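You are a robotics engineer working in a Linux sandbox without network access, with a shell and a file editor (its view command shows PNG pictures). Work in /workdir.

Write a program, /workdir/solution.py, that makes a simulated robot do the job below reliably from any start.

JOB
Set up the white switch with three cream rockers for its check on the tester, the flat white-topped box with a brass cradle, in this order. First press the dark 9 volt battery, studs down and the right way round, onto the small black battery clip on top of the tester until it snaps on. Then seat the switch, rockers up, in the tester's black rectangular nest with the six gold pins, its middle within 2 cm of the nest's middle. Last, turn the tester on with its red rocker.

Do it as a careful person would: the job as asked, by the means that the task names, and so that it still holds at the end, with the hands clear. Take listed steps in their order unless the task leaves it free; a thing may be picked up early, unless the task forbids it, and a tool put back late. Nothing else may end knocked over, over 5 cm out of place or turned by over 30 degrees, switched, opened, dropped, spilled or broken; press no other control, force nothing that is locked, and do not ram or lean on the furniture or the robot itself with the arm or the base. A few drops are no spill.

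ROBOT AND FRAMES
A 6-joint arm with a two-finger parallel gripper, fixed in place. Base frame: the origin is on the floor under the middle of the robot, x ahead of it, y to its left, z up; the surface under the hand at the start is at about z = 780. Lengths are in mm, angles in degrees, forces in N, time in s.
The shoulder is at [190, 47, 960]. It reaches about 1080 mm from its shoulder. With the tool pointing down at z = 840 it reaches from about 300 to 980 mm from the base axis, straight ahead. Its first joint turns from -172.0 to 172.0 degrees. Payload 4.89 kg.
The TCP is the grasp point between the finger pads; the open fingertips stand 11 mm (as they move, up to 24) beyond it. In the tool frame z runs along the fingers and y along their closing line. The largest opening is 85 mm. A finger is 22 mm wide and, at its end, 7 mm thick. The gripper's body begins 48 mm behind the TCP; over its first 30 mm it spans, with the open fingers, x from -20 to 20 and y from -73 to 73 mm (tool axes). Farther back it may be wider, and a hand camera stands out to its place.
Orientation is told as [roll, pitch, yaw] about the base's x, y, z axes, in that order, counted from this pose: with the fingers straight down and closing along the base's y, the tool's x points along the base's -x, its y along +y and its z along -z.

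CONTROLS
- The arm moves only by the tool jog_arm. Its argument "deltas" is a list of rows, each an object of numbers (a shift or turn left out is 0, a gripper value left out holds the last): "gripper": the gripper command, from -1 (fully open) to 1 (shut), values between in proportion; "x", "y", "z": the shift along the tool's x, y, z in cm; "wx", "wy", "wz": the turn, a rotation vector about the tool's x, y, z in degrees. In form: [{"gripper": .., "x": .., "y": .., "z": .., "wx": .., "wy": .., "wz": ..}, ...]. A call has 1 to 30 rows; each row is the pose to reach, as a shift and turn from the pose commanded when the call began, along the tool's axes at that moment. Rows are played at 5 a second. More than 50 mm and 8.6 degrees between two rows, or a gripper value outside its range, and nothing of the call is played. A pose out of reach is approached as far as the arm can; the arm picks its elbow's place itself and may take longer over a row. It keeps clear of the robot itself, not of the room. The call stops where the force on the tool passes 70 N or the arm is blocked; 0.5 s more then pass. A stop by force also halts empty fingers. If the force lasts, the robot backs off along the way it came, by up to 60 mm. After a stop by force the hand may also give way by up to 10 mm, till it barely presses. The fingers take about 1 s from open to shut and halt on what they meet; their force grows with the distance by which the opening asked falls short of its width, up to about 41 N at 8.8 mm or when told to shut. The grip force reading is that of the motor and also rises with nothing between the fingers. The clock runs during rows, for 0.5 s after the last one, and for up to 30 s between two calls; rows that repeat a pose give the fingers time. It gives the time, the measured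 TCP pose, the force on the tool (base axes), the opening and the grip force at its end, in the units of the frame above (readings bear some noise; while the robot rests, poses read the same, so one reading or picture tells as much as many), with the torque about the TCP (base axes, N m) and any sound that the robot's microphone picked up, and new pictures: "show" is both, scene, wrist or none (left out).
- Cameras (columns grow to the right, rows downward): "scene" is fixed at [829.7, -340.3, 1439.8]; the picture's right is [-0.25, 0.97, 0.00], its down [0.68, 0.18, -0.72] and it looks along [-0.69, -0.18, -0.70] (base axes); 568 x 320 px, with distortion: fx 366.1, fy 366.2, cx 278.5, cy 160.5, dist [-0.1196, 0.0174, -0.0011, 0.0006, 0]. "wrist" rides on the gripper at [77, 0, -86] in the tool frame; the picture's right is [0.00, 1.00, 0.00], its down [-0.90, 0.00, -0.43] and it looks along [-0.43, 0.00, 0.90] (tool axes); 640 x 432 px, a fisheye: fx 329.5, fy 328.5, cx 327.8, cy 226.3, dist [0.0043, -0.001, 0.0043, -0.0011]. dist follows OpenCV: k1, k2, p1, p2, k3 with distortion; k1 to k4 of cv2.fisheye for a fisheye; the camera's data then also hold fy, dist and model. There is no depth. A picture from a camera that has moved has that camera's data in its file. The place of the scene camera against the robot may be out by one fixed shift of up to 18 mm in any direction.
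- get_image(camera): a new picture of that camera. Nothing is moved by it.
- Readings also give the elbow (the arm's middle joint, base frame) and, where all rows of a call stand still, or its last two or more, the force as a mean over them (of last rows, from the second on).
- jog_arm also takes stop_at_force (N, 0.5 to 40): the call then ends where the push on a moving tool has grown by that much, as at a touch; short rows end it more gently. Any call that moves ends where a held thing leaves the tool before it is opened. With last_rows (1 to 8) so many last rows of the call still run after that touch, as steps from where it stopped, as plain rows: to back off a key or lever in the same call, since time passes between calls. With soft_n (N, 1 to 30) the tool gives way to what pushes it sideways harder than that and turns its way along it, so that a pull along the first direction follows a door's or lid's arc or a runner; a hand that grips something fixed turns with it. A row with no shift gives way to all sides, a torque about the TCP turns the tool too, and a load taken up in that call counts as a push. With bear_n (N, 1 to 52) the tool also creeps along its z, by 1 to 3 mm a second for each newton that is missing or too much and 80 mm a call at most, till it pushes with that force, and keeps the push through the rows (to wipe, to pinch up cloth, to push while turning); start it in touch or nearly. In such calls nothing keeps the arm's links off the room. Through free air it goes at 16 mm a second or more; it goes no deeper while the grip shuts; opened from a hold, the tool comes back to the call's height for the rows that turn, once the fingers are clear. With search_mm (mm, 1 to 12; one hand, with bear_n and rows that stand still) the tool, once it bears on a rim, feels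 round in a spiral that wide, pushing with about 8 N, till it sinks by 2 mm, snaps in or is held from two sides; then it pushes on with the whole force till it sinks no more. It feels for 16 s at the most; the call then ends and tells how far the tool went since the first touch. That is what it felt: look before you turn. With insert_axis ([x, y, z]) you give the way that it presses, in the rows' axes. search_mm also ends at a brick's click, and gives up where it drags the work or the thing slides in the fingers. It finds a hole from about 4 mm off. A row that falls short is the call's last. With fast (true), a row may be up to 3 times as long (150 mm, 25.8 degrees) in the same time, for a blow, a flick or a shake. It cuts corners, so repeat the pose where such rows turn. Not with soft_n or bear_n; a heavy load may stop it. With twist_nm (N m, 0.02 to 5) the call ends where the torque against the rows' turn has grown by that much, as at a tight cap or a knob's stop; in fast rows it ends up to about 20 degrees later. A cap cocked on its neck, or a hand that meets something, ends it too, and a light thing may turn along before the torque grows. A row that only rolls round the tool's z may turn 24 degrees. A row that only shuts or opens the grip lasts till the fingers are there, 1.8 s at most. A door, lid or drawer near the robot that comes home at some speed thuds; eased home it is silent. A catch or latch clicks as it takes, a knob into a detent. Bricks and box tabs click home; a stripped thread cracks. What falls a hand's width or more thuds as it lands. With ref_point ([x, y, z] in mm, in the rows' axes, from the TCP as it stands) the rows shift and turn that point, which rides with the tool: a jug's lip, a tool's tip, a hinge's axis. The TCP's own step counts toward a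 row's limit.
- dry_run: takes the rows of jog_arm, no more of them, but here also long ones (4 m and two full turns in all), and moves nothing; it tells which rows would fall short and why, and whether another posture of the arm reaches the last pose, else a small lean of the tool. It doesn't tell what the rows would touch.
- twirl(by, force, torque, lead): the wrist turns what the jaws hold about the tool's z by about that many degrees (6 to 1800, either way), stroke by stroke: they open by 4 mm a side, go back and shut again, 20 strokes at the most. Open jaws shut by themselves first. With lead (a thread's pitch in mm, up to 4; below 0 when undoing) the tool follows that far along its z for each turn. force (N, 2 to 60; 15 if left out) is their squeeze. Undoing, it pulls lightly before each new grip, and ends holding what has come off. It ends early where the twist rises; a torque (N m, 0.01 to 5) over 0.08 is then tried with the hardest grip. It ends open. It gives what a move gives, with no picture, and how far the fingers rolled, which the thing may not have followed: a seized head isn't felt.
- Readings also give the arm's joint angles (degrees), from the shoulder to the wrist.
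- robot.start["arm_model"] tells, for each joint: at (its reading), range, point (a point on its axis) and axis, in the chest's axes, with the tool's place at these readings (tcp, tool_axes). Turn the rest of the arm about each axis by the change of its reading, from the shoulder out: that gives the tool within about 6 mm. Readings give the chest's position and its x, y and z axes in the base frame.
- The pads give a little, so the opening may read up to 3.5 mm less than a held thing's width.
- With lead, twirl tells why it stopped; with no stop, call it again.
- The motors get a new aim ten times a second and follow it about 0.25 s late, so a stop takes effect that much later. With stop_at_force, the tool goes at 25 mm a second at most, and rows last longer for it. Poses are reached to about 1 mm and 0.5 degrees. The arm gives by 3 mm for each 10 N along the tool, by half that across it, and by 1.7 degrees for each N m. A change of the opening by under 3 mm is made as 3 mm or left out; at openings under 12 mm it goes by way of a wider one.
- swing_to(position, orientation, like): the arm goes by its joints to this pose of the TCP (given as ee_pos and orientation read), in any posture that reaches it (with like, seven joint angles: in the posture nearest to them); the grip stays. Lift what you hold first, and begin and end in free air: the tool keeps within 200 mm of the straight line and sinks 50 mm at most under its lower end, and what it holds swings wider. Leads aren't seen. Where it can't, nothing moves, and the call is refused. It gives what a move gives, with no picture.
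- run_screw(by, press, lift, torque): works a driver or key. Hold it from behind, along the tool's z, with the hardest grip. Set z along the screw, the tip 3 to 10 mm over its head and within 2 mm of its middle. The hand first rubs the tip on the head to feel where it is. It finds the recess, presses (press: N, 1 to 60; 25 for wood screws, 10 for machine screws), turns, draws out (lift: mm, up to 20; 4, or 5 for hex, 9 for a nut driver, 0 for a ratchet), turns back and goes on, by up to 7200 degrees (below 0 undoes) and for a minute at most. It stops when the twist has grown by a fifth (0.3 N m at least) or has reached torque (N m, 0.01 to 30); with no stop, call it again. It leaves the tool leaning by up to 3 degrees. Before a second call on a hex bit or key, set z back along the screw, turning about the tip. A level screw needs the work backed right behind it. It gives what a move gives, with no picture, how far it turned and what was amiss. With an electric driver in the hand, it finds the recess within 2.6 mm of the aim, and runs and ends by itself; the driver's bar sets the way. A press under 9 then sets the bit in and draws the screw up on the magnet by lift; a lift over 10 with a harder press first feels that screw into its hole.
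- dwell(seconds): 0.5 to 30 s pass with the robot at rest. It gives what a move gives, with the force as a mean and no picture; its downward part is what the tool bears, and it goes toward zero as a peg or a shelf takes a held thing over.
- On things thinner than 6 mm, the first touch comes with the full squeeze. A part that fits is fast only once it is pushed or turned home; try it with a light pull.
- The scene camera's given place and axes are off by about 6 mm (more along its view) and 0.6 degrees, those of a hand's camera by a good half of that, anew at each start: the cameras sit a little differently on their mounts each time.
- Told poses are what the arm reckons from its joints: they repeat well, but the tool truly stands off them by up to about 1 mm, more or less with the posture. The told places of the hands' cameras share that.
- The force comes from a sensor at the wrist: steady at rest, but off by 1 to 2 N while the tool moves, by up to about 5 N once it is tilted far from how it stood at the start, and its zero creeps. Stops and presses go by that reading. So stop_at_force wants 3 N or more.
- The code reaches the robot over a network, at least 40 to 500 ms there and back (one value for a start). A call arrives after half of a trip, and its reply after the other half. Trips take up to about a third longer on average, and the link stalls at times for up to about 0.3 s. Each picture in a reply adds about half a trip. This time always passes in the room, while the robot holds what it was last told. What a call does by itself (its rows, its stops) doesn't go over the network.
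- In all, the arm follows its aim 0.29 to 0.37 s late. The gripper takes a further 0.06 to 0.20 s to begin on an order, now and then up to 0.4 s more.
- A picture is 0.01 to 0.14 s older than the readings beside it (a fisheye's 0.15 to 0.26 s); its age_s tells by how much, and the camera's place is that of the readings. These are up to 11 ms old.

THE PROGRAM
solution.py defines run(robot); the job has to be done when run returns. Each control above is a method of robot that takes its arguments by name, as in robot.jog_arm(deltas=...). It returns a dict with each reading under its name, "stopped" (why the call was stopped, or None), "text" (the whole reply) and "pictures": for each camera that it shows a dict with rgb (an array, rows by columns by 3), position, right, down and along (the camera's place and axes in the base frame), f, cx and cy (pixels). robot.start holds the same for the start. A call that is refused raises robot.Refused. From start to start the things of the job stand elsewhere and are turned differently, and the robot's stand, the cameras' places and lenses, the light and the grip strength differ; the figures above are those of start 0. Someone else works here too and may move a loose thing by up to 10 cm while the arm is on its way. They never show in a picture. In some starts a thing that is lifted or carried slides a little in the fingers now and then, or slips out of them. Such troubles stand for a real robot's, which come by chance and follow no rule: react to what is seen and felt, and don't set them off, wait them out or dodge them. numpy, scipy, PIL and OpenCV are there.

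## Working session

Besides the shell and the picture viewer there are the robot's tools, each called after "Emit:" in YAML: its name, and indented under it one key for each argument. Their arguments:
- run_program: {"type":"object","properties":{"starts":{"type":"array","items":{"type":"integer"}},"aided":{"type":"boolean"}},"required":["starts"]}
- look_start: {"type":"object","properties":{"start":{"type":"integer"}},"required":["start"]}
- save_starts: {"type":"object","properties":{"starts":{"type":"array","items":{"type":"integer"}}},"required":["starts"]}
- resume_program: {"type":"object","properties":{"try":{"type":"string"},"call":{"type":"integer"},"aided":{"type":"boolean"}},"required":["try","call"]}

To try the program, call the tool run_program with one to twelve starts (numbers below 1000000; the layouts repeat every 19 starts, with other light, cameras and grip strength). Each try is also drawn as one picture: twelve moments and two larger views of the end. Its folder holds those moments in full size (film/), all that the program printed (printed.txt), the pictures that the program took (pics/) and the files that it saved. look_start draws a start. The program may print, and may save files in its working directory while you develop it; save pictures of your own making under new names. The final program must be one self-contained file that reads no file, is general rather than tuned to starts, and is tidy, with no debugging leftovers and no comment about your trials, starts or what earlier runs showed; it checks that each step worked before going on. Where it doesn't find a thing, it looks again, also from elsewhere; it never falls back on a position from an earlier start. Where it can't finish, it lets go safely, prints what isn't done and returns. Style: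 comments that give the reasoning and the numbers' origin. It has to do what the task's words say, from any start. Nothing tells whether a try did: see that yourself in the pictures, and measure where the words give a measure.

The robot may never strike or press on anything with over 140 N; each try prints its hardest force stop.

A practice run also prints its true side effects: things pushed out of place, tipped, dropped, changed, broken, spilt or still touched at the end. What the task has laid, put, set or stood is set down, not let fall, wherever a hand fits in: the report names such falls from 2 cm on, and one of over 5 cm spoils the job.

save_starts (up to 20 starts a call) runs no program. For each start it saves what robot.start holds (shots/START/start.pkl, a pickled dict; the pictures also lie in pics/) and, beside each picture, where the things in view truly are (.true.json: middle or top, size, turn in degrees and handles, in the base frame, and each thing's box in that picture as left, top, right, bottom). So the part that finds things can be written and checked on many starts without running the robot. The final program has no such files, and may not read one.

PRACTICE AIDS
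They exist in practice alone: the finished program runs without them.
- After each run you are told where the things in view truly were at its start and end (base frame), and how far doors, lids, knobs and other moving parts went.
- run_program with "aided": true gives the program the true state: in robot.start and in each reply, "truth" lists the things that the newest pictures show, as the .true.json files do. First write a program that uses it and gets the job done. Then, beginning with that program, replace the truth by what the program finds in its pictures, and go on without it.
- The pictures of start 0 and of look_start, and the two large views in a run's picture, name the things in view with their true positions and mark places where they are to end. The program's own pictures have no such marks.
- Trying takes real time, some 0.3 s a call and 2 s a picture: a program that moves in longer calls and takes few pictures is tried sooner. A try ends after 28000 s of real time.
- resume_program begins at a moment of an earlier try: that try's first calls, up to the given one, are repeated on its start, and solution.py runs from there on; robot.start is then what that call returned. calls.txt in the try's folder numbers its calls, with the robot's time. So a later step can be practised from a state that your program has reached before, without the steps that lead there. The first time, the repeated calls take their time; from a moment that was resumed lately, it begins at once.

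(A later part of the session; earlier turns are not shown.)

```bash
cd /workdir/dev && wc -l src/*.py && cat build.sh && cat src/p0_head.py src/p5_job.py
```

```text
   91 src/debug.py
    1 src/p0_head.py
  196 src/p1_shapes.py
  321 src/p2_vision.py
  143 src/p3_arm.py
  128 src/p4_things.py
  609 src/p5_job.py
 1489 total
#!/bin/bash
# build.sh [extra files]: joins the parts into solution.py
cd /workdir/dev; cat src/p0*.py src/p1*.py src/p2*.py src/p3*.py src/p4*.py src/p5*.py "$@" > ../solution.py; python -m py_compile ../solution.py && wc -l ../solution.py
"""Sets up the triple switch on the continuity tester."""


# ---------------------------------------------------------------- the job

class Unfinished(Exception):
    """The job can't be carried on."""


Plan = namedtuple('Plan', 'grip goal height')       # height: of the thing's origin on its way
ANY_ATTITUDE = Rotation.random(700, random_state=0).as_matrix()     # one lies within about 12 degrees of any other


def yaws(attitude, step, period=360):
    return [turn('z', yaw) @ attitude for yaw in np.arange(0, period, step)]


def cheapest(options):
    return sorted((option for option in options if np.isfinite(option[0])), key=lambda option: option[0])


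class Job:
    def __init__(self, robot):
        self.robot, self.arm = robot, Arm(robot)
        self.battery, self.switch = Battery(), Switch()
        self.mount = np.zeros(6)
        self.home = self.arm.pose
        self.wide_views = [View(robot.start['pictures']['scene'], robot.start, np.zeros(6)),
                           View(robot.start['pictures']['wrist'], robot.start, self.mount)]
        self.close_views = []       # of the thing found last
        self.poses = {}             # shape: where it was last seen
        self.hold = None            # while something is in the hand
        self.hitches = 0            # grips that went wrong, so that another one is tried

    @property
    def tester(self):
        return self.poses[TESTER]

    def others(self, shape):
        return [(other, pose) for other, pose in self.poses.items() if other is not shape]

    # ------------------------------------------------------------ looking

    def look(self, camera='wrist'):
        picture = self.robot.get_image(camera=camera)['pictures'][camera]
        return View(picture, self.arm.reading, self.mount if camera == 'wrist' else np.zeros(6))

    def look_at(self, point, height, roll, ahead=0.0):
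        """Looks from `height` over a point, which lies `ahead` toward the camera; leans out for far ones."""
        point = np.asarray(point, float)
        sideways = np.cross(unit((point - self.arm.shoulder) * [1, 1, 0]), UP)
        for lean in np.outer(np.arange(0, 46, 5), sideways):
            pose = self.arm.compose(point + spin(lean) @ UP * height, roll, lean)
            pose = pose.shifted(-ahead * pose.R[:, 0])
            pose = pose.shifted(UP * max(TRAVEL_HEIGHT - 15 + np.linalg.norm(lean) - pose.p[2], 0))
            if self.arm.reaches(pose):
                self.arm.travel(pose, OPEN)
                return self.look()
        return None

    def roll(self, limit=100):
        return float(np.clip(self.arm.split(self.arm.pose)[0], -limit, limit))

    def lookouts(self, near=None):
        """Batches of wide views: those at hand or one over `near`, then from places that fan out over the bench."""
        middle = self.tester.p if TESTER in self.poses else self.home.p
        points = [self.arm.shoulder + turn('z', heading(middle - self.arm.shoulder) + swing) @ X * out for swing, out
                  in ((0, 560), (-30, 560), (0, 760), (-25, 760), (30, 560), (25, 760), (-55, 620))]
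        if near is None:
            yield self.wide_views
        for point in points if near is None else [near] + points:
            views = [self.look_at([*point[:2], TABLE], 300, 0, ahead=40), self.look('scene')]
            yield [view for view in views if view]

    def find_tester(self):
        """Finds the tester, and with it the hand camera's mounting error: several mm, where 1 mm counts."""
        middle = np.r_[self.arm.shoulder[:2], TABLE + TESTER_HEIGHT]
        for views in self.lookouts():
            found = survey(views[0], TESTER, yaws(np.eye(3), 10), middle, 950, 5.0)
            for score, guess in distinct(found, 150)[:2]:
                # Twice, in case it was moved between the views.
                if score > 0.35 and (self.calibrate(guess) or self.calibrate(guess)):
                    return
        raise Unfinished('the tester was not found')

    def spot_tester(self, view, guess, reach, freedom):
        attitudes = [turn('z', guess.yaw + change) for change in range(-45, 46, 5)]
        found = survey(view, TESTER, attitudes, guess.p, reach, 3.0)
        if not found:
            return guess, 0.0
        return fit([view], TESTER, max(found, key=lambda item: item[0])[1], freedom, self.others(TESTER))

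    def calibrate(self, guess):
        # Turning the hand shows the camera's shift, and changing the height tells that from its tilt.
        views, apparent = [], []
        for height, roll, aim in ((280, -110, 0), (130, -20, 0.5 * NEST), (200, 70, 0), (90, 140, 0.6 * CLIP)):
            view = self.look_at(guess.at(np.zeros(3) + aim), height, roll, ahead=30)
            pose, support = self.spot_tester(view, guess, 110, (50, 50, 10, 1, 1, 10)) if view else (None, 0)
            if support < 0.45:
                return False
            views.append(view)
            apparent.append(pose)
            guess = Pose(turn('z', pose.yaw), np.r_[pose.p[:2], guess.p[2]])
        pose, support = fit(views, TESTER, guess, FLAT, spans=(9, 3, 2, 2), apparent=apparent)
        if support < 0.65 or min(fit([view], TESTER, pose, FLAT, spans=())[1] for view in views) < 0.5:
            self.mount[:] = 0
            return False
        self.poses[TESTER] = pose
        self.wide_views = self.wide_views[:1] + views[::2]
        return True

    def track_tester(self, view):
        """Follows the tester, which is loose, in a view; tells whether it was seen."""
        pose, support = fit([view], TESTER, self.tester, FLAT, self.others(TESTER))
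        if support < 0.6:
            pose, support = max((pose, support), self.spot_tester(view, self.tester, 130, FLAT), key=lambda item: item[1])
        if support > 0.45:
            change = pose @ self.tester.inverse()
            for shape, other in self.others(TESTER):
                if other.p[2] > self.tester.p[2] and TESTER.distance(self.tester.local([other.p]))[0] < 32:
                    self.poses[shape] = change @ other      # what stands on it goes along
            self.poses[TESTER] = pose
        return support > 0.45

    def look_at_tester(self, aim):
        for height in (130, 280):
            view = self.look_at(self.tester.at(aim), height, self.roll(160), ahead=20)
            if view and self.track_tester(view):
                return view
        raise Unfinished('the tester is out of sight')

    def backdrop(self, thing):
        """What to allow for in matching a thing on the tester: the things to discount, and the ground's colour.

        The battery is easily mixed up with the tester's dark parts; the switch hides them, and shows only against them.
        """
        return ((), GREY) if thing.white else (self.others(thing.shape), WHITE)

    def candidates(self, thing, view, middle, radius, rests):
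        """Places in a view where a thing may rest, on the bench or on the tester."""
        found, close = [], radius < 300
        for attitude, height in rests:
            # Both things look the same after half a turn about their own z.
            attitudes = yaws(attitude, thing.yaw_step if close else 15, 180 if abs(attitude[2, 2]) > 0.9 else 360)
            found += survey(view, thing.shape, attitudes, np.r_[middle[:2], TABLE + height], radius, 1.2,
                            self.others(thing.shape))
            if close and np.linalg.norm((middle - self.tester.p)[:2]) < radius + 130:
                for level in (0, 15):       # on its top, or on the nest or in the cradle
                    above = survey(view, thing.shape, attitudes, np.r_[middle[:2], self.tester.p[2] + level + height],
                                   radius, 1.2, *self.backdrop(thing))
                    found += [item for item in above if (np.abs(self.tester.local(item[1].p)[:2]) < [125, 85]).all()]
        return found

    def tumbled(self, thing, views, place):
        """Guesses for a thing that leans on something near a place, at any angle and at an unknown height."""
        shape, backdrop = thing.shape, self.backdrop(thing)
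        cell = np.abs(shape.corners).max() / 22
        found = [match(views[0], shape, [R], place, 12 * cell, cell, *backdrop)[0] for R in ANY_ATTITUDE]
        guesses = []
        for _, guess in best_first(found)[:20]:
            pose, support = fit(views[:1], shape, guess, (10, 10, 3, 15, 15, 15), self.others(shape), (8, 5, 3, 2))
            ray = unit(pose.p - views[0].camera().p)
            score, pose = best_first([match(views[1], shape, [pose.R], pose.p + ray * depth, 3, cell, *backdrop)[0]
                                      for depth in range(-44, 45, 4)])[0]
            guesses.append((score + support, pose))
        return [pose for _, pose in best_first(guesses)[:8]]

    def is_possible(self, shape, pose):
        """Whether a pose keeps a thing out of the bench and the tester, give or take 5 mm."""
        points = pose.at(shape.corners)
        return min(points[:, 2].min() - TABLE, TESTER.distance(self.tester.local(points)).min()) > -5

    def judge(self, thing, views, guesses):
        """Fits guesses to two views; gives the best pose that really is the thing, or None."""
        shape, others, fits = thing.shape, self.others(thing.shape), []
        for guess in guesses:
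            turned = [turn('z', change) @ guess.R for change in range(-12, 13, 3)]
            pose = match(views[0], shape, turned, guess.p, 3, 0.8, ground=GREY if thing.white else WOOD)[0][1]
            pose = fit(views[:1], shape, pose, FLAT, others, spans=(4, 2.5))[0]
            level, support = fit(views, shape, pose, (30, 30, 30, 0, 0, 30), others, spans=(12, 6, 3, 2))
            # Most things rest on a face, and a free tilt always fits a little better, so it has to earn its place.
            fits.append((support + 0.12 * (np.abs(level.R[2]).max() > 0.9999), support, level))
            for start in (pose, level):
                tilted, support = fit(views, shape, start, LOOSE, others, spans=(12, 6, 3, 2))
                fits.append((support, support, tilted))
        for _, support, pose in best_first(fits)[:5]:
            pose = thing.confirm(views, pose) if support > 0.58 else None
            if pose and self.is_possible(shape, pose):
                for attitude, height in thing.rests:        # on the bench, its height is known
                    if abs(pose.R[2] @ attitude[2]) > 0.9999 and abs(pose.p[2] - TABLE - height) < 3.5:
                        return fit(views, shape, Pose(pose.R, np.r_[pose.p[:2], TABLE + height]), FLAT, others)[0]
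                return pose
        return None

    def inspect(self, thing, place, last):
        """Seeks a thing within 130 mm of a place, and measures it from two sides. `last` is where the hand left it."""
        roll, nearby = self.roll(), last is not None and np.linalg.norm((place - last.p)[:2]) < 250
        first = self.look_at([*place[:2], TABLE + 20], 190, roll)
        if first is None:
            return None
        if np.linalg.norm((place - self.tester.p)[:2]) < 220:
            self.track_tester(first)

        def clusters():
            if nearby and fit([first], thing.shape, last, (5, 5, 2, 2, 2, 5), self.others(thing.shape))[1] > 0.5:
                yield [last]
            found = self.candidates(thing, first, place, 130, thing.rests)
            for score, best in distinct(found, 40)[:3]:
                if score > 0.25:
                    yield [pose for _, pose in best_first(found) if np.linalg.norm((pose.p - best.p)[:2]) < 40][:6]

        for guesses in clusters():
            second = self.look_at(guesses[0].p, 100, roll - np.copysign(80, roll))
            pose = second and self.judge(thing, [first, second], guesses)
            if second and not pose and nearby:
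                pose = self.judge(thing, [first, second], self.tumbled(thing, [first, second], guesses[0].p))
            if pose:
                self.close_views = [first, second]
                return pose
        return None

    def places(self, thing, last):
        """Where to seek a thing, in order: where it was left or lost, then wherever wide views suggest."""
        if last is not None:
            yield last.p
            if np.linalg.norm((last.p - self.tester.p)[:2]) < 220:
                yield self.tester.p
        for views in self.lookouts(last and last.p):
            rests = thing.rests[:1] if views is self.wide_views else thing.rests
            found = [item for view in views for item in self.candidates(thing, view, self.arm.shoulder, 1000, rests)]
            # Clutter matches small, distant images well too, so places near the tester go first.
            found = [(score - np.linalg.norm(pose.p - self.tester.p) / 2000, pose) for score, pose in found if score > 0.45]
            yield from (pose.p for _, pose in distinct(found, 90)[:3])

    def find(self, thing):
        last = self.poses.pop(thing.shape, None)
        for place in self.places(thing, last):
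            pose = self.inspect(thing, place, last)
            if pose:
                self.poses[thing.shape] = pose
                return
        raise Unfinished(f'the {thing.name} was not found')

    def free_spots(self, near, room):
        """Some places near by, on bare wood with this much room round them and at an easy reach."""
        view = self.look_at([*near[:2], TABLE], 280, self.roll(), ahead=30)
        if view is None:
            return []
        self.wide_views.append(view)
        sheet = Sheet(view, [*near[:2], TABLE], 260, 3.0, level=True)
        points = sheet.points()
        wood = self.seen_free(points.reshape(-1, 3)).reshape(points.shape[:2]).astype(np.uint8)
        clear = cv2.distanceTransform(np.pad(wood, 1), cv2.DIST_L2, 5)[1:-1:5, 1:-1:5].ravel() * sheet.cell
        points = points[::5, ::5].reshape(-1, 3)
        clear = np.minimum(clear, TESTER.distance(self.tester.local(points)))
        out = np.linalg.norm((points - self.arm.shoulder)[:, :2], axis=1)
        merit = np.minimum(clear, 2 * room) - np.linalg.norm((points - near)[:, :2], axis=1) / 2
        good = np.flatnonzero((clear > room) & (out > 430) & (out < 820))
        return [pose.p for _, pose in distinct([(merit[k], Pose(np.eye(3), points[k])) for k in good], 60)[:3]]

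    def seen_free(self, points):
        """Whether bare bench has shown through each point, so that no clutter stands there."""
        return np.any([view.wood[view.index(points)] for view in self.wide_views + self.close_views], axis=0)

    # ------------------------------------------------------------ planning
< truncated lines 278-326 >
...ardness(thing, goal @ grip.pose, grip.width), grip, goal))
        options = cheapest(options)
        options = options[min(3 * self.hitches, len(options) // 2):]
        for _, grip, goal in options[:12] + options[12::max(len(options) // 30, 1)]:
            height = self.carrying_height(thing, pose, grip, goal)
            if height is not None:
                above = [p.shifted(UP * (height - p.p[2])) for p in (pose, goal)]
                path = [p @ grip.pose for p in (pose, *above, goal)]
                if self.arm.can_follow([self.arm.backed_off(path[0]), *path, self.arm.backed_off(path[-1])]):
                    return Plan(grip, goal, height)
        return None

    def plan_layover(self, thing):
        """For a thing that has fallen awkwardly: to bare bench, the right way up or else just clear of things."""
        pose = self.poses[thing.shape]
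        spots = self.free_spots(pose.p, np.abs(thing.shape.corners).max() + 20)
        for attitude, height in thing.layovers:
            plan = self.plan(thing, [Pose(R, spot + UP * height) for spot in spots for R in yaws(attitude, 45)])
            if plan:
                return plan
        return None

    def plan_shove(self, thing):
        """For a thing that no grip can take: a stroke of the shut fingers through its top 10 mm."""
        pose, options = self.poses[thing.shape], []
        outline = pose.at(thing.shape.samples)
        top = outline[outline[:, 2] > outline[:, 2].max() - 10]
        middle = np.r_[top[:, :2].mean(0), top[:, 2].min() + fingertip(0)]
        for R, side in itertools.product(yaws(TOOL_DOWN, 15), (-1, 1)):
            way = side * R[:, 1]
            contact = np.min((top - middle) @ way) - 7      # a fingertip's thickness
            stroke = [Pose(R, middle + way * (contact + along)) for along in range(-12, 29, 10)]
            # Best is a push that tips it the right way up, and takes it away from the other things.
            merit = min(self.clearance(thing.shape, outline + 25 * way), 20) / 5 - 4 * way @ pose.R[:, 2]
            options.append((max(self.awkwardness(thing, tool, 0) for tool in stroke) - merit, stroke))
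        options = cheapest(options)
        if not options:
            raise Unfinished(f'the {thing.name} lies where the hand cannot get at it')
        return options[3 * self.hitches % len(options)][1]

    # ------------------------------------------------------------ handling

    def holds(self):
        """Whether the thing is still in the grip that it was taken with; the pads give by up to 3.5 mm."""
        return self.hold is not None and abs(self.arm.opening - self.hold.grip.width) < 5

    def pick(self, thing, grip):
        """Takes a thing, after a last look that it is still there; tells whether it is held."""
        pose = self.poses[thing.shape]
        back = self.arm.backed_off(pose @ grip.pose)
        self.arm.travel(back, OPEN)
        now, support = fit([self.look()], thing.shape, pose, (3, 3, 0, 0, 0, 3), self.others(thing.shape), axes=back.R)
        if support > 0.4 and np.linalg.norm(now.p - pose.p) < 4:
            tool = now @ grip.pose
            self.arm.grip(grip.width + SPREAD)
            if self.arm.go(tool, step=5, rest=1, stop_at_force=5):
                error = self.arm.pose.local(tool.p) * [1, 0, 1]     # along y the fingers centre it
                self.arm.grip(0)
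                self.hold = Hold(grip, grip.pose.inverse().shifted(error), self.look())
                if self.holds():
                    return True
                self.release()
            self.arm.go(back, step=15)
        return False

    def shove(self, stroke):
        self.arm.travel(self.arm.backed_off(stroke[0]), 0)
        if self.arm.go(stroke[0], step=5, stop_at_force=4):
            self.arm.go(stroke[-1], step=4, stop_at_force=5)
        self.rise()

    def release(self):
        """Opens just enough, and draws the fingers back clear."""
        self.arm.grip(min(max(self.hold.grip.leave, self.arm.opening + SPREAD), OPEN))
        self.hold = None
        self.arm.go(self.arm.backed_off(self.arm.pose), step=12)

    def put_down(self):
        """Lowers whatever is still between the fingers onto what is under it."""
        if self.hold is not None:
            self.arm.jog([{}] * 5)          # time for empty fingers to shut
            if self.arm.opening > 4:
                tool = self.arm.pose
                self.arm.go(tool.shifted(UP * (TABLE + 20 - tool.p[2])), step=3, stop_at_force=4)
                self.release()
            self.hold = None

    def carry(self, goal, height):
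        """Lifts the held thing to a height and takes it over a goal; tells whether it is still held."""
        lifted, arrived = (pose.shifted(UP * (height - pose.p[2])) @ self.hold.pose.inverse()
                           for pose in (self.arm.pose @ self.hold.pose, goal))
        return self.arm.go(lifted, step=20) and self.holds() and self.arm.go(arrived, step=30, rest=2) and self.holds()

    def land(self, place, rims):
        """Lowers the held thing, feeling its way off so many rims. Gives how far over `place` the tool then stands."""
        touched = self.arm.feel_down(place, 10)
        for _ in range(rims):
            if touched and self.holds() and self.arm.pose.p[2] > place.p[2] + 3:
                self.arm.jog([{}] * 3, bear_n=6, search_mm=3)
        return self.arm.pose.p[2] - place.p[2] if touched and self.holds() else np.inf

    def set_down(self, thing, goal, on_tester):
        """Brings the held thing down into its goal, and tells whether it got there.

        On the way it looks how the thing has slid in the fingers, and where the tester is now.
        """
        seat, held, seen = self.tester.inverse() @ goal, self.hold.pose, not on_tester
        for _ in range(9):
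            view = self.look()
            held = thing.in_hand(self.hold, view, self.others(thing.shape)) or held
            self.poses[thing.shape] = view.tool @ held
            if on_tester:
                seen = self.track_tester(view) or seen
                goal = self.tester @ seat
            place = goal @ held.inverse()
            hover, off = place.shifted(UP * thing.hover), (view.tool @ held).p - goal.p
            if not seen:
                self.arm.go(self.arm.pose.shifted(UP * max(120 - off[2], 0)), rest=2)
            elif np.linalg.norm(off[:2]) > 12 and on_tester:
                # The tester was moved: go over it at a height that clears all on it.
                high = UP * (thing.sink + 55)
                if self.arm.go(self.arm.pose.shifted(UP * max(high[2] - off[2], 0))):
                    self.arm.go(place.shifted(high), step=30, rest=2)
            elif off[2] > thing.hover + 6:
                self.arm.go(hover, step=5, rest=2, stop_at_force=4)
            elif self.arm.go(hover, step=5, rest=1) and self.arm.settle(hover):
                if self.land(place, thing.rims * on_tester) < (4 if on_tester else 8):
                    self.poses[thing.shape] = goal
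                    return True
                self.arm.go(self.arm.pose.shifted(UP * thing.hover), step=10, rest=2)   # it may have slid
            if not self.holds():
                break
        return False

    def move(self, thing, seats):
        """One try at bringing a thing to one of its seats on the tester, or to where that can be done.

        Tells whether the hand set it into a seat.
        """
        start = self.poses[thing.shape]
        direct = self.plan(thing, [self.tester @ seat for seat in seats], most_lean=30)
        plan = direct or self.plan_layover(thing)
        if plan is None:
            self.shove(self.plan_shove(thing))
        if plan is None or not self.pick(thing, plan.grip):
            self.hitches += 1
            return False
        _, goal, height = plan
        done = landed = self.carry(goal, height) and self.set_down(thing, goal, on_tester=direct is not None)
        if not done and self.holds():
            self.hitches += 1               # back to where it stood, for a fresh look and another grip
            landed = self.carry(start, height) and self.set_down(thing, start, on_tester=False)
        if landed:
            self.release()
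        else:
            self.poses[thing.shape] = self.arm.pose @ self.hold.pose
            self.put_down()
        return done and direct is not None

    def sits_in(self, thing, seat, sideways, upward):
        """Whether a thing was seen in its seat, either way round."""
        off = (self.tester @ seat).inverse() @ self.poses[thing.shape]
        return (np.linalg.norm(off.p[:2]) < sideways and abs(off.p[2]) < upward
                and slant(off.R[:, 2]) < 4 and abs(wrap(off.yaw, 180)) < 5)

    def touch(self, point, yaw):
        """Sets the shut fingertips on a point, with the tool at this yaw or half a turn from it."""
        poses = [Pose(turn('z', yaw + half) @ TOOL_DOWN, point + UP * fingertip(0)) for half in (0, 180)]
        roll = self.roll(180)
        pose = min(poses, key=lambda p: abs(self.arm.split(p)[0] - roll) + 1000 * (abs(self.arm.split(p)[0]) > 160))
        above = pose.shifted(UP * max(20, TRAVEL_HEIGHT - pose.p[2]))
        self.arm.travel(above, 0)
        before = self.tester
        if not self.track_tester(self.look()) or np.linalg.norm(before.at(CLIP) - self.tester.at(CLIP)) > 4:
            return False
        pose = self.tester @ before.inverse() @ pose
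        return self.arm.feel_down(pose, 6) and abs(self.arm.pose.p[2] - pose.p[2]) < 7

    def rise(self):
        tool = self.arm.pose
        self.arm.go(tool.shifted(UP * max(35, TRAVEL_HEIGHT - tool.p[2])), step=25)

    # ------------------------------------------------------------ the three steps

    def feel_top(self):
        """The tool's height with the shut fingertips on the tester's top: the datum for the battery's height."""
        for _ in range(3):
            if self.touch(self.tester.at(BARE_TOP), self.tester.yaw):
                height = self.arm.bear(5)
                self.rise()
                return height
            self.rise()
            self.look_at_tester(BARE_TOP)
        raise Unfinished('the top of the tester could not be felt')

    def press_battery(self, datum, insist):
        """Presses the battery that stands on the clip. Gives 'on', 'wrong' (way round) or 'missed'.

        Its studs can't be seen, but can be felt: its top stands 50.6 mm over the tester's with like
        studs meeting, 49.8 mm the right way round, and 48.7 mm once snapped on.
        """
        top = self.poses[BATTERY].at([0, 0, BATTERY_TOP])
        result = 'missed'
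        if self.touch(top, self.tester.yaw):
            height = self.arm.bear(5) - datum
            if height < 50.25 or insist:
                for force in (10, 17, 25, 35, 48):          # push fits take up to 45 N
                    if self.arm.heard('snap'):
                        break
                    self.arm.bear(force)
                height = self.arm.bear(5) - datum
            result = 'on' if self.arm.heard('snap') or height < 49.0 else 'wrong'
        self.rise()
        return result

    def fit_battery(self):
        battery, datum = self.battery, self.feel_top()
        seats = [Pose(turn('z', half), CLIP + UP * (49.8 - BATTERY_TOP)) for half in (0, 180)]
        wrong, placed = 0, False
        self.find(self.switch)      # it may be in the fingers' way
        self.find(battery)
        for _ in range(20):
            wanted = seats
            # Once it has snapped it is never pulled at again: the tester would come along.
            if self.arm.heard('snap') or (placed and self.sits_in(battery, seats[0], 1.8, 4)):
                result = self.press_battery(datum, insist=wrong >= 2)
                if result == 'on':
                    return
                if result == 'missed':
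                    self.look_at_tester(CLIP)
                    self.find(battery)
                    continue
                wrong += 1
                wanted = [min(seats, key=lambda seat: (self.tester @ seat).R[:, 0] @ self.poses[BATTERY].R[:, 0])]
            placed = self.move(battery, wanted)
            self.find(battery)
        raise Unfinished('the battery would not snap on')

    def seat_switch(self):
        seats = [Pose(turn('z', half), NEST + UP * SWITCH_HEIGHT) for half in (0, 180)]
        self.hitches = 0
        self.find(self.switch)
        for _ in range(14):
            # If it fell into the nest, it is taken up again and set down.
            placed = self.move(self.switch, seats)
            self.find(self.switch)
            if placed and self.sits_in(self.switch, seats[0], 4, 4):
                return
        raise Unfinished('the switch would not go into the nest')

    def lamp_is_lit(self):
        """Dark, the READY lamp is 0.55 times as bright as the white round it; lit, 0.9 times."""
        view = self.look_at_tester(READY_LAMP)
        rings = [[READY_LAMP + turn('z', angle) @ X * radius for angle in range(0, 360, 20)] for radius in (1, 7)]
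        lamp, white = (view.colours(self.tester.at(ring)).sum(1) for ring in rings)
        return len(lamp) > 0 and len(white) > 0 and np.median(lamp) > 0.72 * np.median(white)

    def switch_on(self):
        self.arm.sounds.clear()
        for _ in range(4):
            # With the fingers' width across the rocker, they miss the cradle's wall.
            pressed = self.arm.heard('click') or self.touch(self.tester.at(ROCKER_ON_END), self.tester.yaw + 90)
            for force in (5, 9, 14, 21, 30, 42):            # a switch takes up to 40 N
                if pressed and not self.arm.heard('click'):
                    self.arm.bear(force)
            self.rise()
            if self.lamp_is_lit() and pressed:
                return
        raise Unfinished('the READY lamp stays dark')

    def withdraw(self):
        self.put_down()
        self.rise()
        self.look_at(self.tester.p if TESTER in self.poses else [*self.home.p[:2], TABLE], 220, self.roll(160))


def attempt(action):
    """Tells whether an action came to its end. No trouble may end the program with the hand on something."""
    try:
        action()
        return True
    except Exception as trouble:
        print('Trouble:', trouble)
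        return False


def run(robot):
    job = Job(robot)
    steps = [('find the tester', job.find_tester), ('snap the battery onto the clip', job.fit_battery),
             ('seat the switch in the nest', job.seat_switch), ('turn the tester on', job.switch_on)]
    for number, (name, step) in enumerate(steps):
        # A step gets a second go, with an empty hand and fresh looks.
        if not (attempt(step) or (attempt(job.withdraw) and attempt(step))):
            print('Not done:', '; '.join(name for name, _ in steps[number:]))
            break
        print('Done:', name)
    attempt(job.withdraw)
```

```bash
cd /workdir/dev && cat src/p3_arm.py src/p4_things.py
```

```text
# ---------------------------------------------------------------- arm

OPEN = 85.0
TRAVEL_HEIGHT = TABLE + 125         # shut fingertips pass 15 mm over a battery that stands on the clip


def hand_points(opening):
    """Points on the fingers, and on the rest of the hand, in the tool's frame."""
    gap, tip = opening / 2, fingertip(opening)
    sections = ((0, 7), (5, 8.6), (11, 10.5), (22, 14), (38, 17))               # behind the tip, thickness there
    fingers = [(x, side * (gap + share * thickness), tip - back) for back, thickness in sections
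               for x in (-11, -5.5, 0, 5.5, 11) for side in (-1, 1) for share in (0, 0.5, 1)]
    knuckles = [(x, side * y, z) for x in (-20, 20) for side in (-1, 1)
                for y, z in ((gap + 22, tip - 38), (0, -48), (gap + 30, -48), (max(gap + 30, 63), -65))]
    barrel = [(radius * np.cos(a), radius * np.sin(a), z) for a in np.arange(12) * np.pi / 6
              for radius, z in ((42, -78), (44, -98), (45, -118), (45, -140), (52, -185), (60, -230))]
    camera = [(x, y, z) for x, z in ((55, -92), (77, -83), (98, -74), (108, -95), (118, -115)) for y in (-24, 0, 24)]
    return np.array(fingers), np.array(knuckles + barrel + camera)


class Arm:
    """Moves to poses in the base frame, always reckoning from the measured pose."""

    # From the arm's model: the wrist stands 243 mm behind the TCP and 133 mm beside the arm's
    # plane, and 100 mm beyond the end of two links that stretch to 817 mm.
    WRIST, SIDEWAYS, BEYOND, STRETCH = 243.0, 133.3, 100.0, 817.0
    ROLL_LIMIT = 168.0              # the last joint ends at 175 degrees

    def __init__(self, robot):
        self.robot, self.reading, self.sounds = robot, robot.start, []
        chest = Pose(np.array(robot.start['chest axes'], float).T, np.array(robot.start['chest position'], float))
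        self.shoulder = np.r_[chest.at(robot.start['arm_model']['point'][0])[:2], chest.p[2]]

    @property
    def pose(self):
        return tool_pose(self.reading)

    @property
    def opening(self):
        return self.reading['gripper_width']

    def bearing(self, wrist):
        """The first joint's angle for a place of the wrist."""
        away = (wrist - self.shoulder)[:2]
        return heading(away) - np.degrees(np.arcsin(min(self.SIDEWAYS / np.linalg.norm(away), 1)))

    def compose(self, point, roll, lean=np.zeros(3)):
        """The tool's pose from its last joint's angle and its lean (a level rotation vector)."""
        yaw = self.bearing(point + spin(lean) @ UP * self.WRIST) - roll
        return Pose(spin(lean) @ turn('z', yaw) @ TOOL_DOWN, point)

    def split(self, pose):
        """The roll and lean of `compose`."""
        back = -pose.R[:, 2]
        lean = lean_of(back)
        yaw = heading(spin(-lean) @ -pose.R[:, 0])
        return wrap(self.bearing(pose.p + back * self.WRIST) - yaw), lean

    def wrist_joints(self, pose):
        """The middles of the three housings behind the hand; the last is the forearm's end."""
        wrist = pose.at([0, 0, -self.WRIST])
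        across = turn('z', self.bearing(wrist))[:, 1]
        bend = wrist - self.BEYOND * unit(np.cross(pose.R[:, 2], across))
        return np.array([wrist, bend, bend - self.SIDEWAYS * across])

    def reaches(self, pose):
        wrist, _, forearm = self.wrist_joints(pose) - self.shoulder
        return np.linalg.norm(wrist[:2]) > 240 and np.linalg.norm(forearm) < self.STRETCH - 8

    def route(self, start, end, step=45.0, angle=8.0):
        """Poses along a straight line, with the last joint turning the way that avoids its end."""
        (roll, lean), (end_roll, end_lean) = self.split(start), self.split(end)
        least = max(np.linalg.norm(end.p - start.p) / step, np.linalg.norm(end_lean - lean) / angle, 1)
        for count in itertools.count(int(np.ceil(least))):
            poses = [self.compose(start.p + share * (end.p - start.p), roll + share * (end_roll - roll),
                                  lean + share * (end_lean - lean)) for share in np.linspace(0, 1, count + 1)]
            if min(np.trace(a.R.T @ b.R) for a, b in zip(poses, poses[1:])) > 1 + 2 * np.cos(np.radians(angle)):
                return poses[1:]

    def rows(self, poses, opening=None):
        grip = {} if opening is None else {'gripper': float(1 - 2 * opening / OPEN)}
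        changes = [self.pose.inverse() @ pose for pose in poses]
        return [dict(zip(('x', 'y', 'z', 'wx', 'wy', 'wz'),
                         [*(c.p / 10).tolist(), *Rotation.from_matrix(c.R).as_rotvec(degrees=True).tolist()]), **grip)
                for c in changes]

    def jog(self, rows, **options):
        """Plays rows; tells whether they ran to their end."""
        self.reading = self.robot.jog_arm(deltas=rows, **options)
        self.sounds.append(str(self.reading.get('heard') or ''))
        return not self.reading['stopped']

    def heard(self, sound):
        return any(sound in heard for heard in self.sounds)

    def go(self, pose, opening=None, step=45.0, rest=0, **options):
        # 20 rows a call keep a call's turn under half a circle; `rest` more rows let the arm settle.
        poses = self.route(self.pose, pose, step) + [pose] * rest
        return all(self.jog(self.rows(poses[k:k + 20], opening), **options) for k in range(0, len(poses), 20))

    def settle(self, pose):
        """Takes out what is left of a pose's error."""
        return np.linalg.norm(self.pose.p - pose.p) < 0.5 or self.go(pose, rest=1)

    def travel(self, pose, opening=None):
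        """Goes up, across and down with an empty hand, and comes to rest for a picture."""
        start = self.pose
        height = max(min(start.p[2], pose.p[2]), TRAVEL_HEIGHT + 2 * max(slant(-p.R[:, 2]) for p in (start, pose)) / 3)
        if start.p[2] < height - 5:
            self.go(start.shifted(UP * (height - start.p[2])))
        if pose.p[2] < height - 5:
            self.go(pose.shifted(UP * (height - pose.p[2])), opening)
        self.go(pose, opening, rest=2)      # a picture is up to 0.26 s old, and the arm 0.37 s late

    @staticmethod
    def backed_off(pose):
        """Drawn back along the tool till the open fingers are above everything."""
        return pose.shifted(-pose.R[:, 2] * max(45, (TRAVEL_HEIGHT - 15 - pose.p[2]) / -pose.R[2, 2]))

    def grip(self, opening):
        return self.jog(self.rows([self.pose], opening))

    def can_follow(self, poses):
        path = [p for a, b in zip([self.pose] + poses, poses) for p in self.route(a, b, 400, 60)]
        try:
            return 'fall short' not in self.robot.dry_run(deltas=self.rows(path))['text']
        except self.robot.Refused:
            return False

    def feel_down(self, pose, beyond):
        """Lowers the tool through a pose till it touches; tells whether it did.

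        A stop takes 0.35 s, so the last millimetres go at 5 mm/s: 6 N of overshoot on the arm's give.
        """
        return not (self.go(pose.shifted(4 * UP), step=5, stop_at_force=4)
                    and self.go(pose.shifted(-beyond * UP), step=1, stop_at_force=4))

    def bear(self, force):
        """Pushes along the tool with this force, and gives the height that it comes to."""
        self.jog([{}] * 6, bear_n=force)
        return self.pose.p[2]


# ---------------------------------------------------------------- the two loose things

Grip = namedtuple('Grip', 'pose width cost leave')  # the tool's pose in the thing's frame; the opening to let go
Hold = namedtuple('Hold', 'grip pose view')         # the thing's pose in the hand when it was gripped; the view then
X, Y = np.eye(3)[:2]
SPREAD = 10.0                       # the fingers come and go this much wider than what they take


def grip_at(tip, closing, approach, width, cost=0.0):
    axes = np.c_[np.cross(closing, approach), closing, approach]
    return Grip(Pose(axes, tip - approach * fingertip(width)), width, cost, width + SPREAD)


def sound_grips(shape, grips):
    """Those of the grips that get 60 square mm of pad on a shape and otherwise keep off it."""
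    for grip in grips:
        pad = grip.pose.at([(x, grip.width / 2 - 1, fingertip(grip.width) - back)
                            for x in range(-10, 11, 2) for back in range(1, 36, 2)])
        touching = pad[shape.distance(pad) <= 0]
        hand = grip.pose.at(np.vstack(hand_points(grip.width + SPREAD)))
        if len(touching) >= 15 and shape.distance(hand).min() > 1:
            # More pad, and nearer the middle, holds better.
            off_middle = np.linalg.norm(np.cross(touching.mean(0) - shape.middles[0], grip.pose.R[:, 1]))
            yield grip._replace(cost=100 / len(touching) + off_middle / 20)


class Battery:
    name, shape = 'battery', BATTERY
    white = False
    yaw_step = 15                   # of the search: its corners then stay within 3 mm of a drawing's
    sink = 25.0                     # room for a slide in the fingers: most of the depth of the grip
    hover = 10.0                    # last look before it is set down: clear of the clip's studs
    rims = 0                        # the clip is open all round
    # How it can rest (the first is how it is wanted): attitude, and the height of its origin.
    rests = [(np.eye(3), BATTERY_FOOT), (turn('x', 90), 8.5), (turn('y', 90), 13.0)]
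    layovers = rests                # how to leave it on the bench for a new grip, best first

    def __init__(self):
        # Grips from all round, because after a fall it is stood up with the hand leaning one way, then the other.
        ways = [(side * closing, spin(closing * pitch) @ -UP, width)
                for closing, width in ((X, 26.0), (Y, 17.0)) for side in (-1, 1)
                for pitch in (0, 12, -12, 35, -35, 45, -45, 55, -55, 72, -72, 90, -90, 110, -110, 135, -135)]
        ways += [(side * UP, approach, 46.5) for side in (-1, 1) for approach in (X, -X, Y, -Y)]
        self.grips = list(sound_grips(BATTERY, [
            grip_at(approach * depth + UP * along, closing, approach, width)
            for (closing, approach, width), depth, along in itertools.product(ways, (12, 6.5, 3.5, 1, -1.5, -8), (0, -6, 8))
            if along == 0 or (width < 40 and abs(approach[2]) < 0.9)]))

    @staticmethod
    def confirm(views, pose):
        """Checks the colour, and tells the studs' end by the labels' grey band. Gives the pose or None."""
        core = pose.at(list(itertools.product((-8, 0, 8), (-4, 4), range(-16, 17, 4))))
        inside = np.vstack([view.colours(core) for view in views])
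        if len(inside) < 20 or np.median(warmth(inside)) > WOOD_WARMTH or np.percentile(inside.mean(1), 30) > 125:
            return None
        band = 0.0
        for view, side in itertools.product(views, (-1, 1)):
            facing = unit(pose.local(view.camera().p) - Y * side * 8.2)[1] * side
            ends = [view.colours(pose.at([(x, side * 8.2, end * z) for x in range(-9, 10, 2) for z in (13, 15.5, 18)]))
                    for end in (-1, 1)]
            if facing > 0.15 and min(map(len, ends)) > 15:
                # The band is bright all over, whereas print leaves dark gaps.
                low, high = (np.percentile(end.mean(1), 25) + 20 for end in ends)
                band += facing * np.log(low / high)
        return pose if band > -0.08 else pose @ Pose(turn('x', 180), np.zeros(3))

    def in_hand(self, hold, view, others):
        """Its pose between the pads, by its outline; None where that doesn't show."""
        pose, axes = view.tool @ hold.pose, view.tool.R
        # If the hand has leaned over since the grip, what slid down then lies sideways now.
        up_then = axes @ hold.view.tool.R[2]
        ups = [UP] if slant(up_then) < 15 else [UP, unit(UP + up_then), up_then]
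        places = [pose.p - up * slide for up in ups for slide in np.arange(0, self.sink + 10, 2.5)]
        # The dark clip behind it suggests slides that would take it into the tester.
        guesses = [Pose(pose.R, place) for place in places
                   if all(other.distance(frame.local([place - UP * BATTERY_FOOT]))[0] > -2 for other, frame in others)]
        found = [(match(view, BATTERY, [guess.R], guess.p, 1.5, 0.8, others, WHITE)[0][0], guess) for guess in guesses]
        # One view can't tell the distance, so the fit may move it down, but hardly sideways.
        # It is held near its middle, so it doesn't tip.
        axes = np.c_[unit(np.cross(axes[:, 1], UP)), axes[:, 1], UP]
        fits = [fit([view], BATTERY, guess, (0.3, 0.5, 5, 0, 0, 0), others, (4, 2.5, 2), axes)
                for guess in [pose] + [guess for _, guess in best_first(found)[:4]]]
        best = max(range(len(fits)), key=lambda k: fits[k][1] + (0.08 if k == 0 else 0))    # mostly it hasn't slid
        return view.tool.inverse() @ fits[best][0] if fits[best][1] > 0.35 else None


class Switch:
    name, shape = 'switch', SWITCH
    white = True
    yaw_step = 7.5
    sink = 12.0
    hover = 19.0                    # its body is then clear of the nest's walls
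    rims = 2                        # its body, and then the fingers, pass the nest's walls with only 1 mm of play
    rests = [(np.eye(3), SWITCH_HEIGHT), (turn('y', 180), 7.5), (turn('y', 49), 25.0)]  # on its rockers, on a long edge
    # The hand can't turn it right over. But set on the plate's end, it tips face up.
    layovers = [(R, -(SWITCH.corners @ R[2]).min()) for R in
                [np.eye(3)] + [turn('x', side * tilt) for tilt in (45, 60, 70, 80) for side in (-1, 1)]] + [rests[1]]
    face = np.array([(x, y, 1.2 * (abs(y) < 29)) for x in np.arange(-26, 27, 1.3) for y in np.arange(-37, 38, 1.3)])

    def __init__(self):
        # Across the plate, 26 mm or more from its middle: there the fingers pass the nest's guide tabs.
        self.grips = [grip_at(Y * along + approach * depth / -approach[2], side * X, approach, 58.0,
                              (17 - depth) / 4 + abs(abs(along) - 26) / 8)
                      for side in (-1, 1) for along in (26, -26, 31, -31, 10, -10) for depth in (17, 12, 7)
                      for approach in (spin(X * pitch) @ -UP for pitch in (0, 8, -8, 16, -16, 25, -25, 40, -40))]
        # By the body, for when it lies on its face. The fingers open wide to let the plate tip past them.
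        self.grips += [grip._replace(leave=OPEN) for grip in sound_grips(SWITCH, [
            grip_at(Y * along - UP * under, side * X, spin(X * pitch) @ UP, 42.0) for side in (-1, 1)
            for pitch in (0, 45, -45, 52, -52, 59, -59) for along in (-8, 0, 8) for under in (7, 13.5, 15, 17)])]

    @staticmethod
    def confirm(views, pose):
        """Checks that the side which the pose turns to the camera shows its pattern, and not the other side's."""
        for view in views:
            score, flipped = (match(view, SWITCH, [R], pose.p, 1.5, 0.7, ground=WHITE)[0][0]
                              for R in (pose.R, pose.R @ turn('y', 180)))
            if score > max(flipped, 0.3):
                return pose
        return None

    def in_hand(self, hold, view, others):
        """Its pose between the pads, by the pattern of its face: its white outline is lost against the tester."""
        if hold.pose.R[2, 2] > -0.5:
            return None
        motion, score = follow_pattern(hold.view, view, hold.pose.at(self.face), self.sink + 6)
        return motion @ hold.pose if score > 0.5 else None
```

```bash
cd /workdir/dev && sed -n 218,290p src/p5_job.py
```

```text
                return pose
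        return None

    def places(self, thing, last):
        """Where to seek a thing, in order: where it was left or lost, then wherever wide views suggest."""
        if last is not None:
            yield last.p
            if np.linalg.norm((last.p - self.tester.p)[:2]) < 220:
                yield self.tester.p
        for views in self.lookouts(last and last.p):
            rests = thing.rests[:1] if views is self.wide_views else thing.rests
            found = [item for view in views for item in self.candidates(thing, view, self.arm.shoulder, 1000, rests)]
            # Clutter matches small, distant images well too, so places near the tester go first.
            found = [(score - np.linalg.norm(pose.p - self.tester.p) / 2000, pose) for score, pose in found if score > 0.45]
            yield from (pose.p for _, pose in distinct(found, 90)[:3])

    def find(self, thing):
        last = self.poses.pop(thing.shape, None)
        for place in self.places(thing, last):
            pose = self.inspect(thing, place, last)
            if pose:
                self.poses[thing.shape] = pose
                return
        raise Unfinished(f'the {thing.name} was not found')

    def free_spots(self, near, room):
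        """Some places near by, on bare wood with this much room round them and at an easy reach."""
        view = self.look_at([*near[:2], TABLE], 280, self.roll(), ahead=30)
        if view is None:
            return []
        self.wide_views.append(view)
        sheet = Sheet(view, [*near[:2], TABLE], 260, 3.0, level=True)
        points = sheet.points()
        wood = self.seen_free(points.reshape(-1, 3)).reshape(points.shape[:2]).astype(np.uint8)
        clear = cv2.distanceTransform(np.pad(wood, 1), cv2.DIST_L2, 5)[1:-1:5, 1:-1:5].ravel() * sheet.cell
        points = points[::5, ::5].reshape(-1, 3)
        clear = np.minimum(clear, TESTER.distance(self.tester.local(points)))
        out = np.linalg.norm((points - self.arm.shoulder)[:, :2], axis=1)
        merit = np.minimum(clear, 2 * room) - np.linalg.norm((points - near)[:, :2], axis=1) / 2
        good = np.flatnonzero((clear > room) & (out > 430) & (out < 820))
        return [pose.p for _, pose in distinct([(merit[k], Pose(np.eye(3), points[k])) for k in good], 60)[:3]]

    def seen_free(self, points):
        """Whether bare bench has shown through each point, so that no clutter stands there."""
        return np.any([view.wood[view.index(points)] for view in self.wide_views + self.close_views], axis=0)

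    # ------------------------------------------------------------ planning

    def clearance(self, shape, points):
        """How far points stay from the other things."""
        return min(other.distance(pose.local(points)).min() for other, pose in self.others(shape))

    def awkwardness(self, thing, tool, width):
        """A cost for a pose of the hand round a thing; infinite where it can't be taken."""
        lean = slant(-tool.R[:, 2])
        if lean > 62:
            return np.inf
        fingers, body = (tool.at(points) for points in hand_points(width + SPREAD))
        fingers = np.vstack([fingers, tool.at(hand_points(width)[0])])
        body = np.vstack([body, self.arm.wrist_joints(tool) - UP * 60])
        if (fingers[:, 2].min() < TABLE + 1.8 or body[:, 2].min() < TABLE + 20
                or abs(self.arm.split(tool)[0]) > self.arm.ROLL_LIMIT
                or not (self.arm.reaches(tool) and self.arm.reaches(self.arm.backed_off(tool)))):
            return np.inf
        room = min(self.clearance(thing.shape, fingers), self.clearance(thing.shape, body) - 12)
        if room < 0.8:
            return np.inf
        # The bench's clutter isn't modelled, so what comes low is better kept where it was seen to be bare.
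        depths = np.r_[(fingers[:, 2] < TABLE + 18) / 40, np.maximum(TABLE + 100 - body[:, 2], 0) / 400 * (lean > 30)]
        doubt = depths[depths > 0] @ ~self.seen_free(np.vstack([fingers, body])[depths > 0])
        return 0.4 * max(4 - room, 0) + lean / 20 + doubt

    def carrying_height(self, thing, pose, grip, goal):
```

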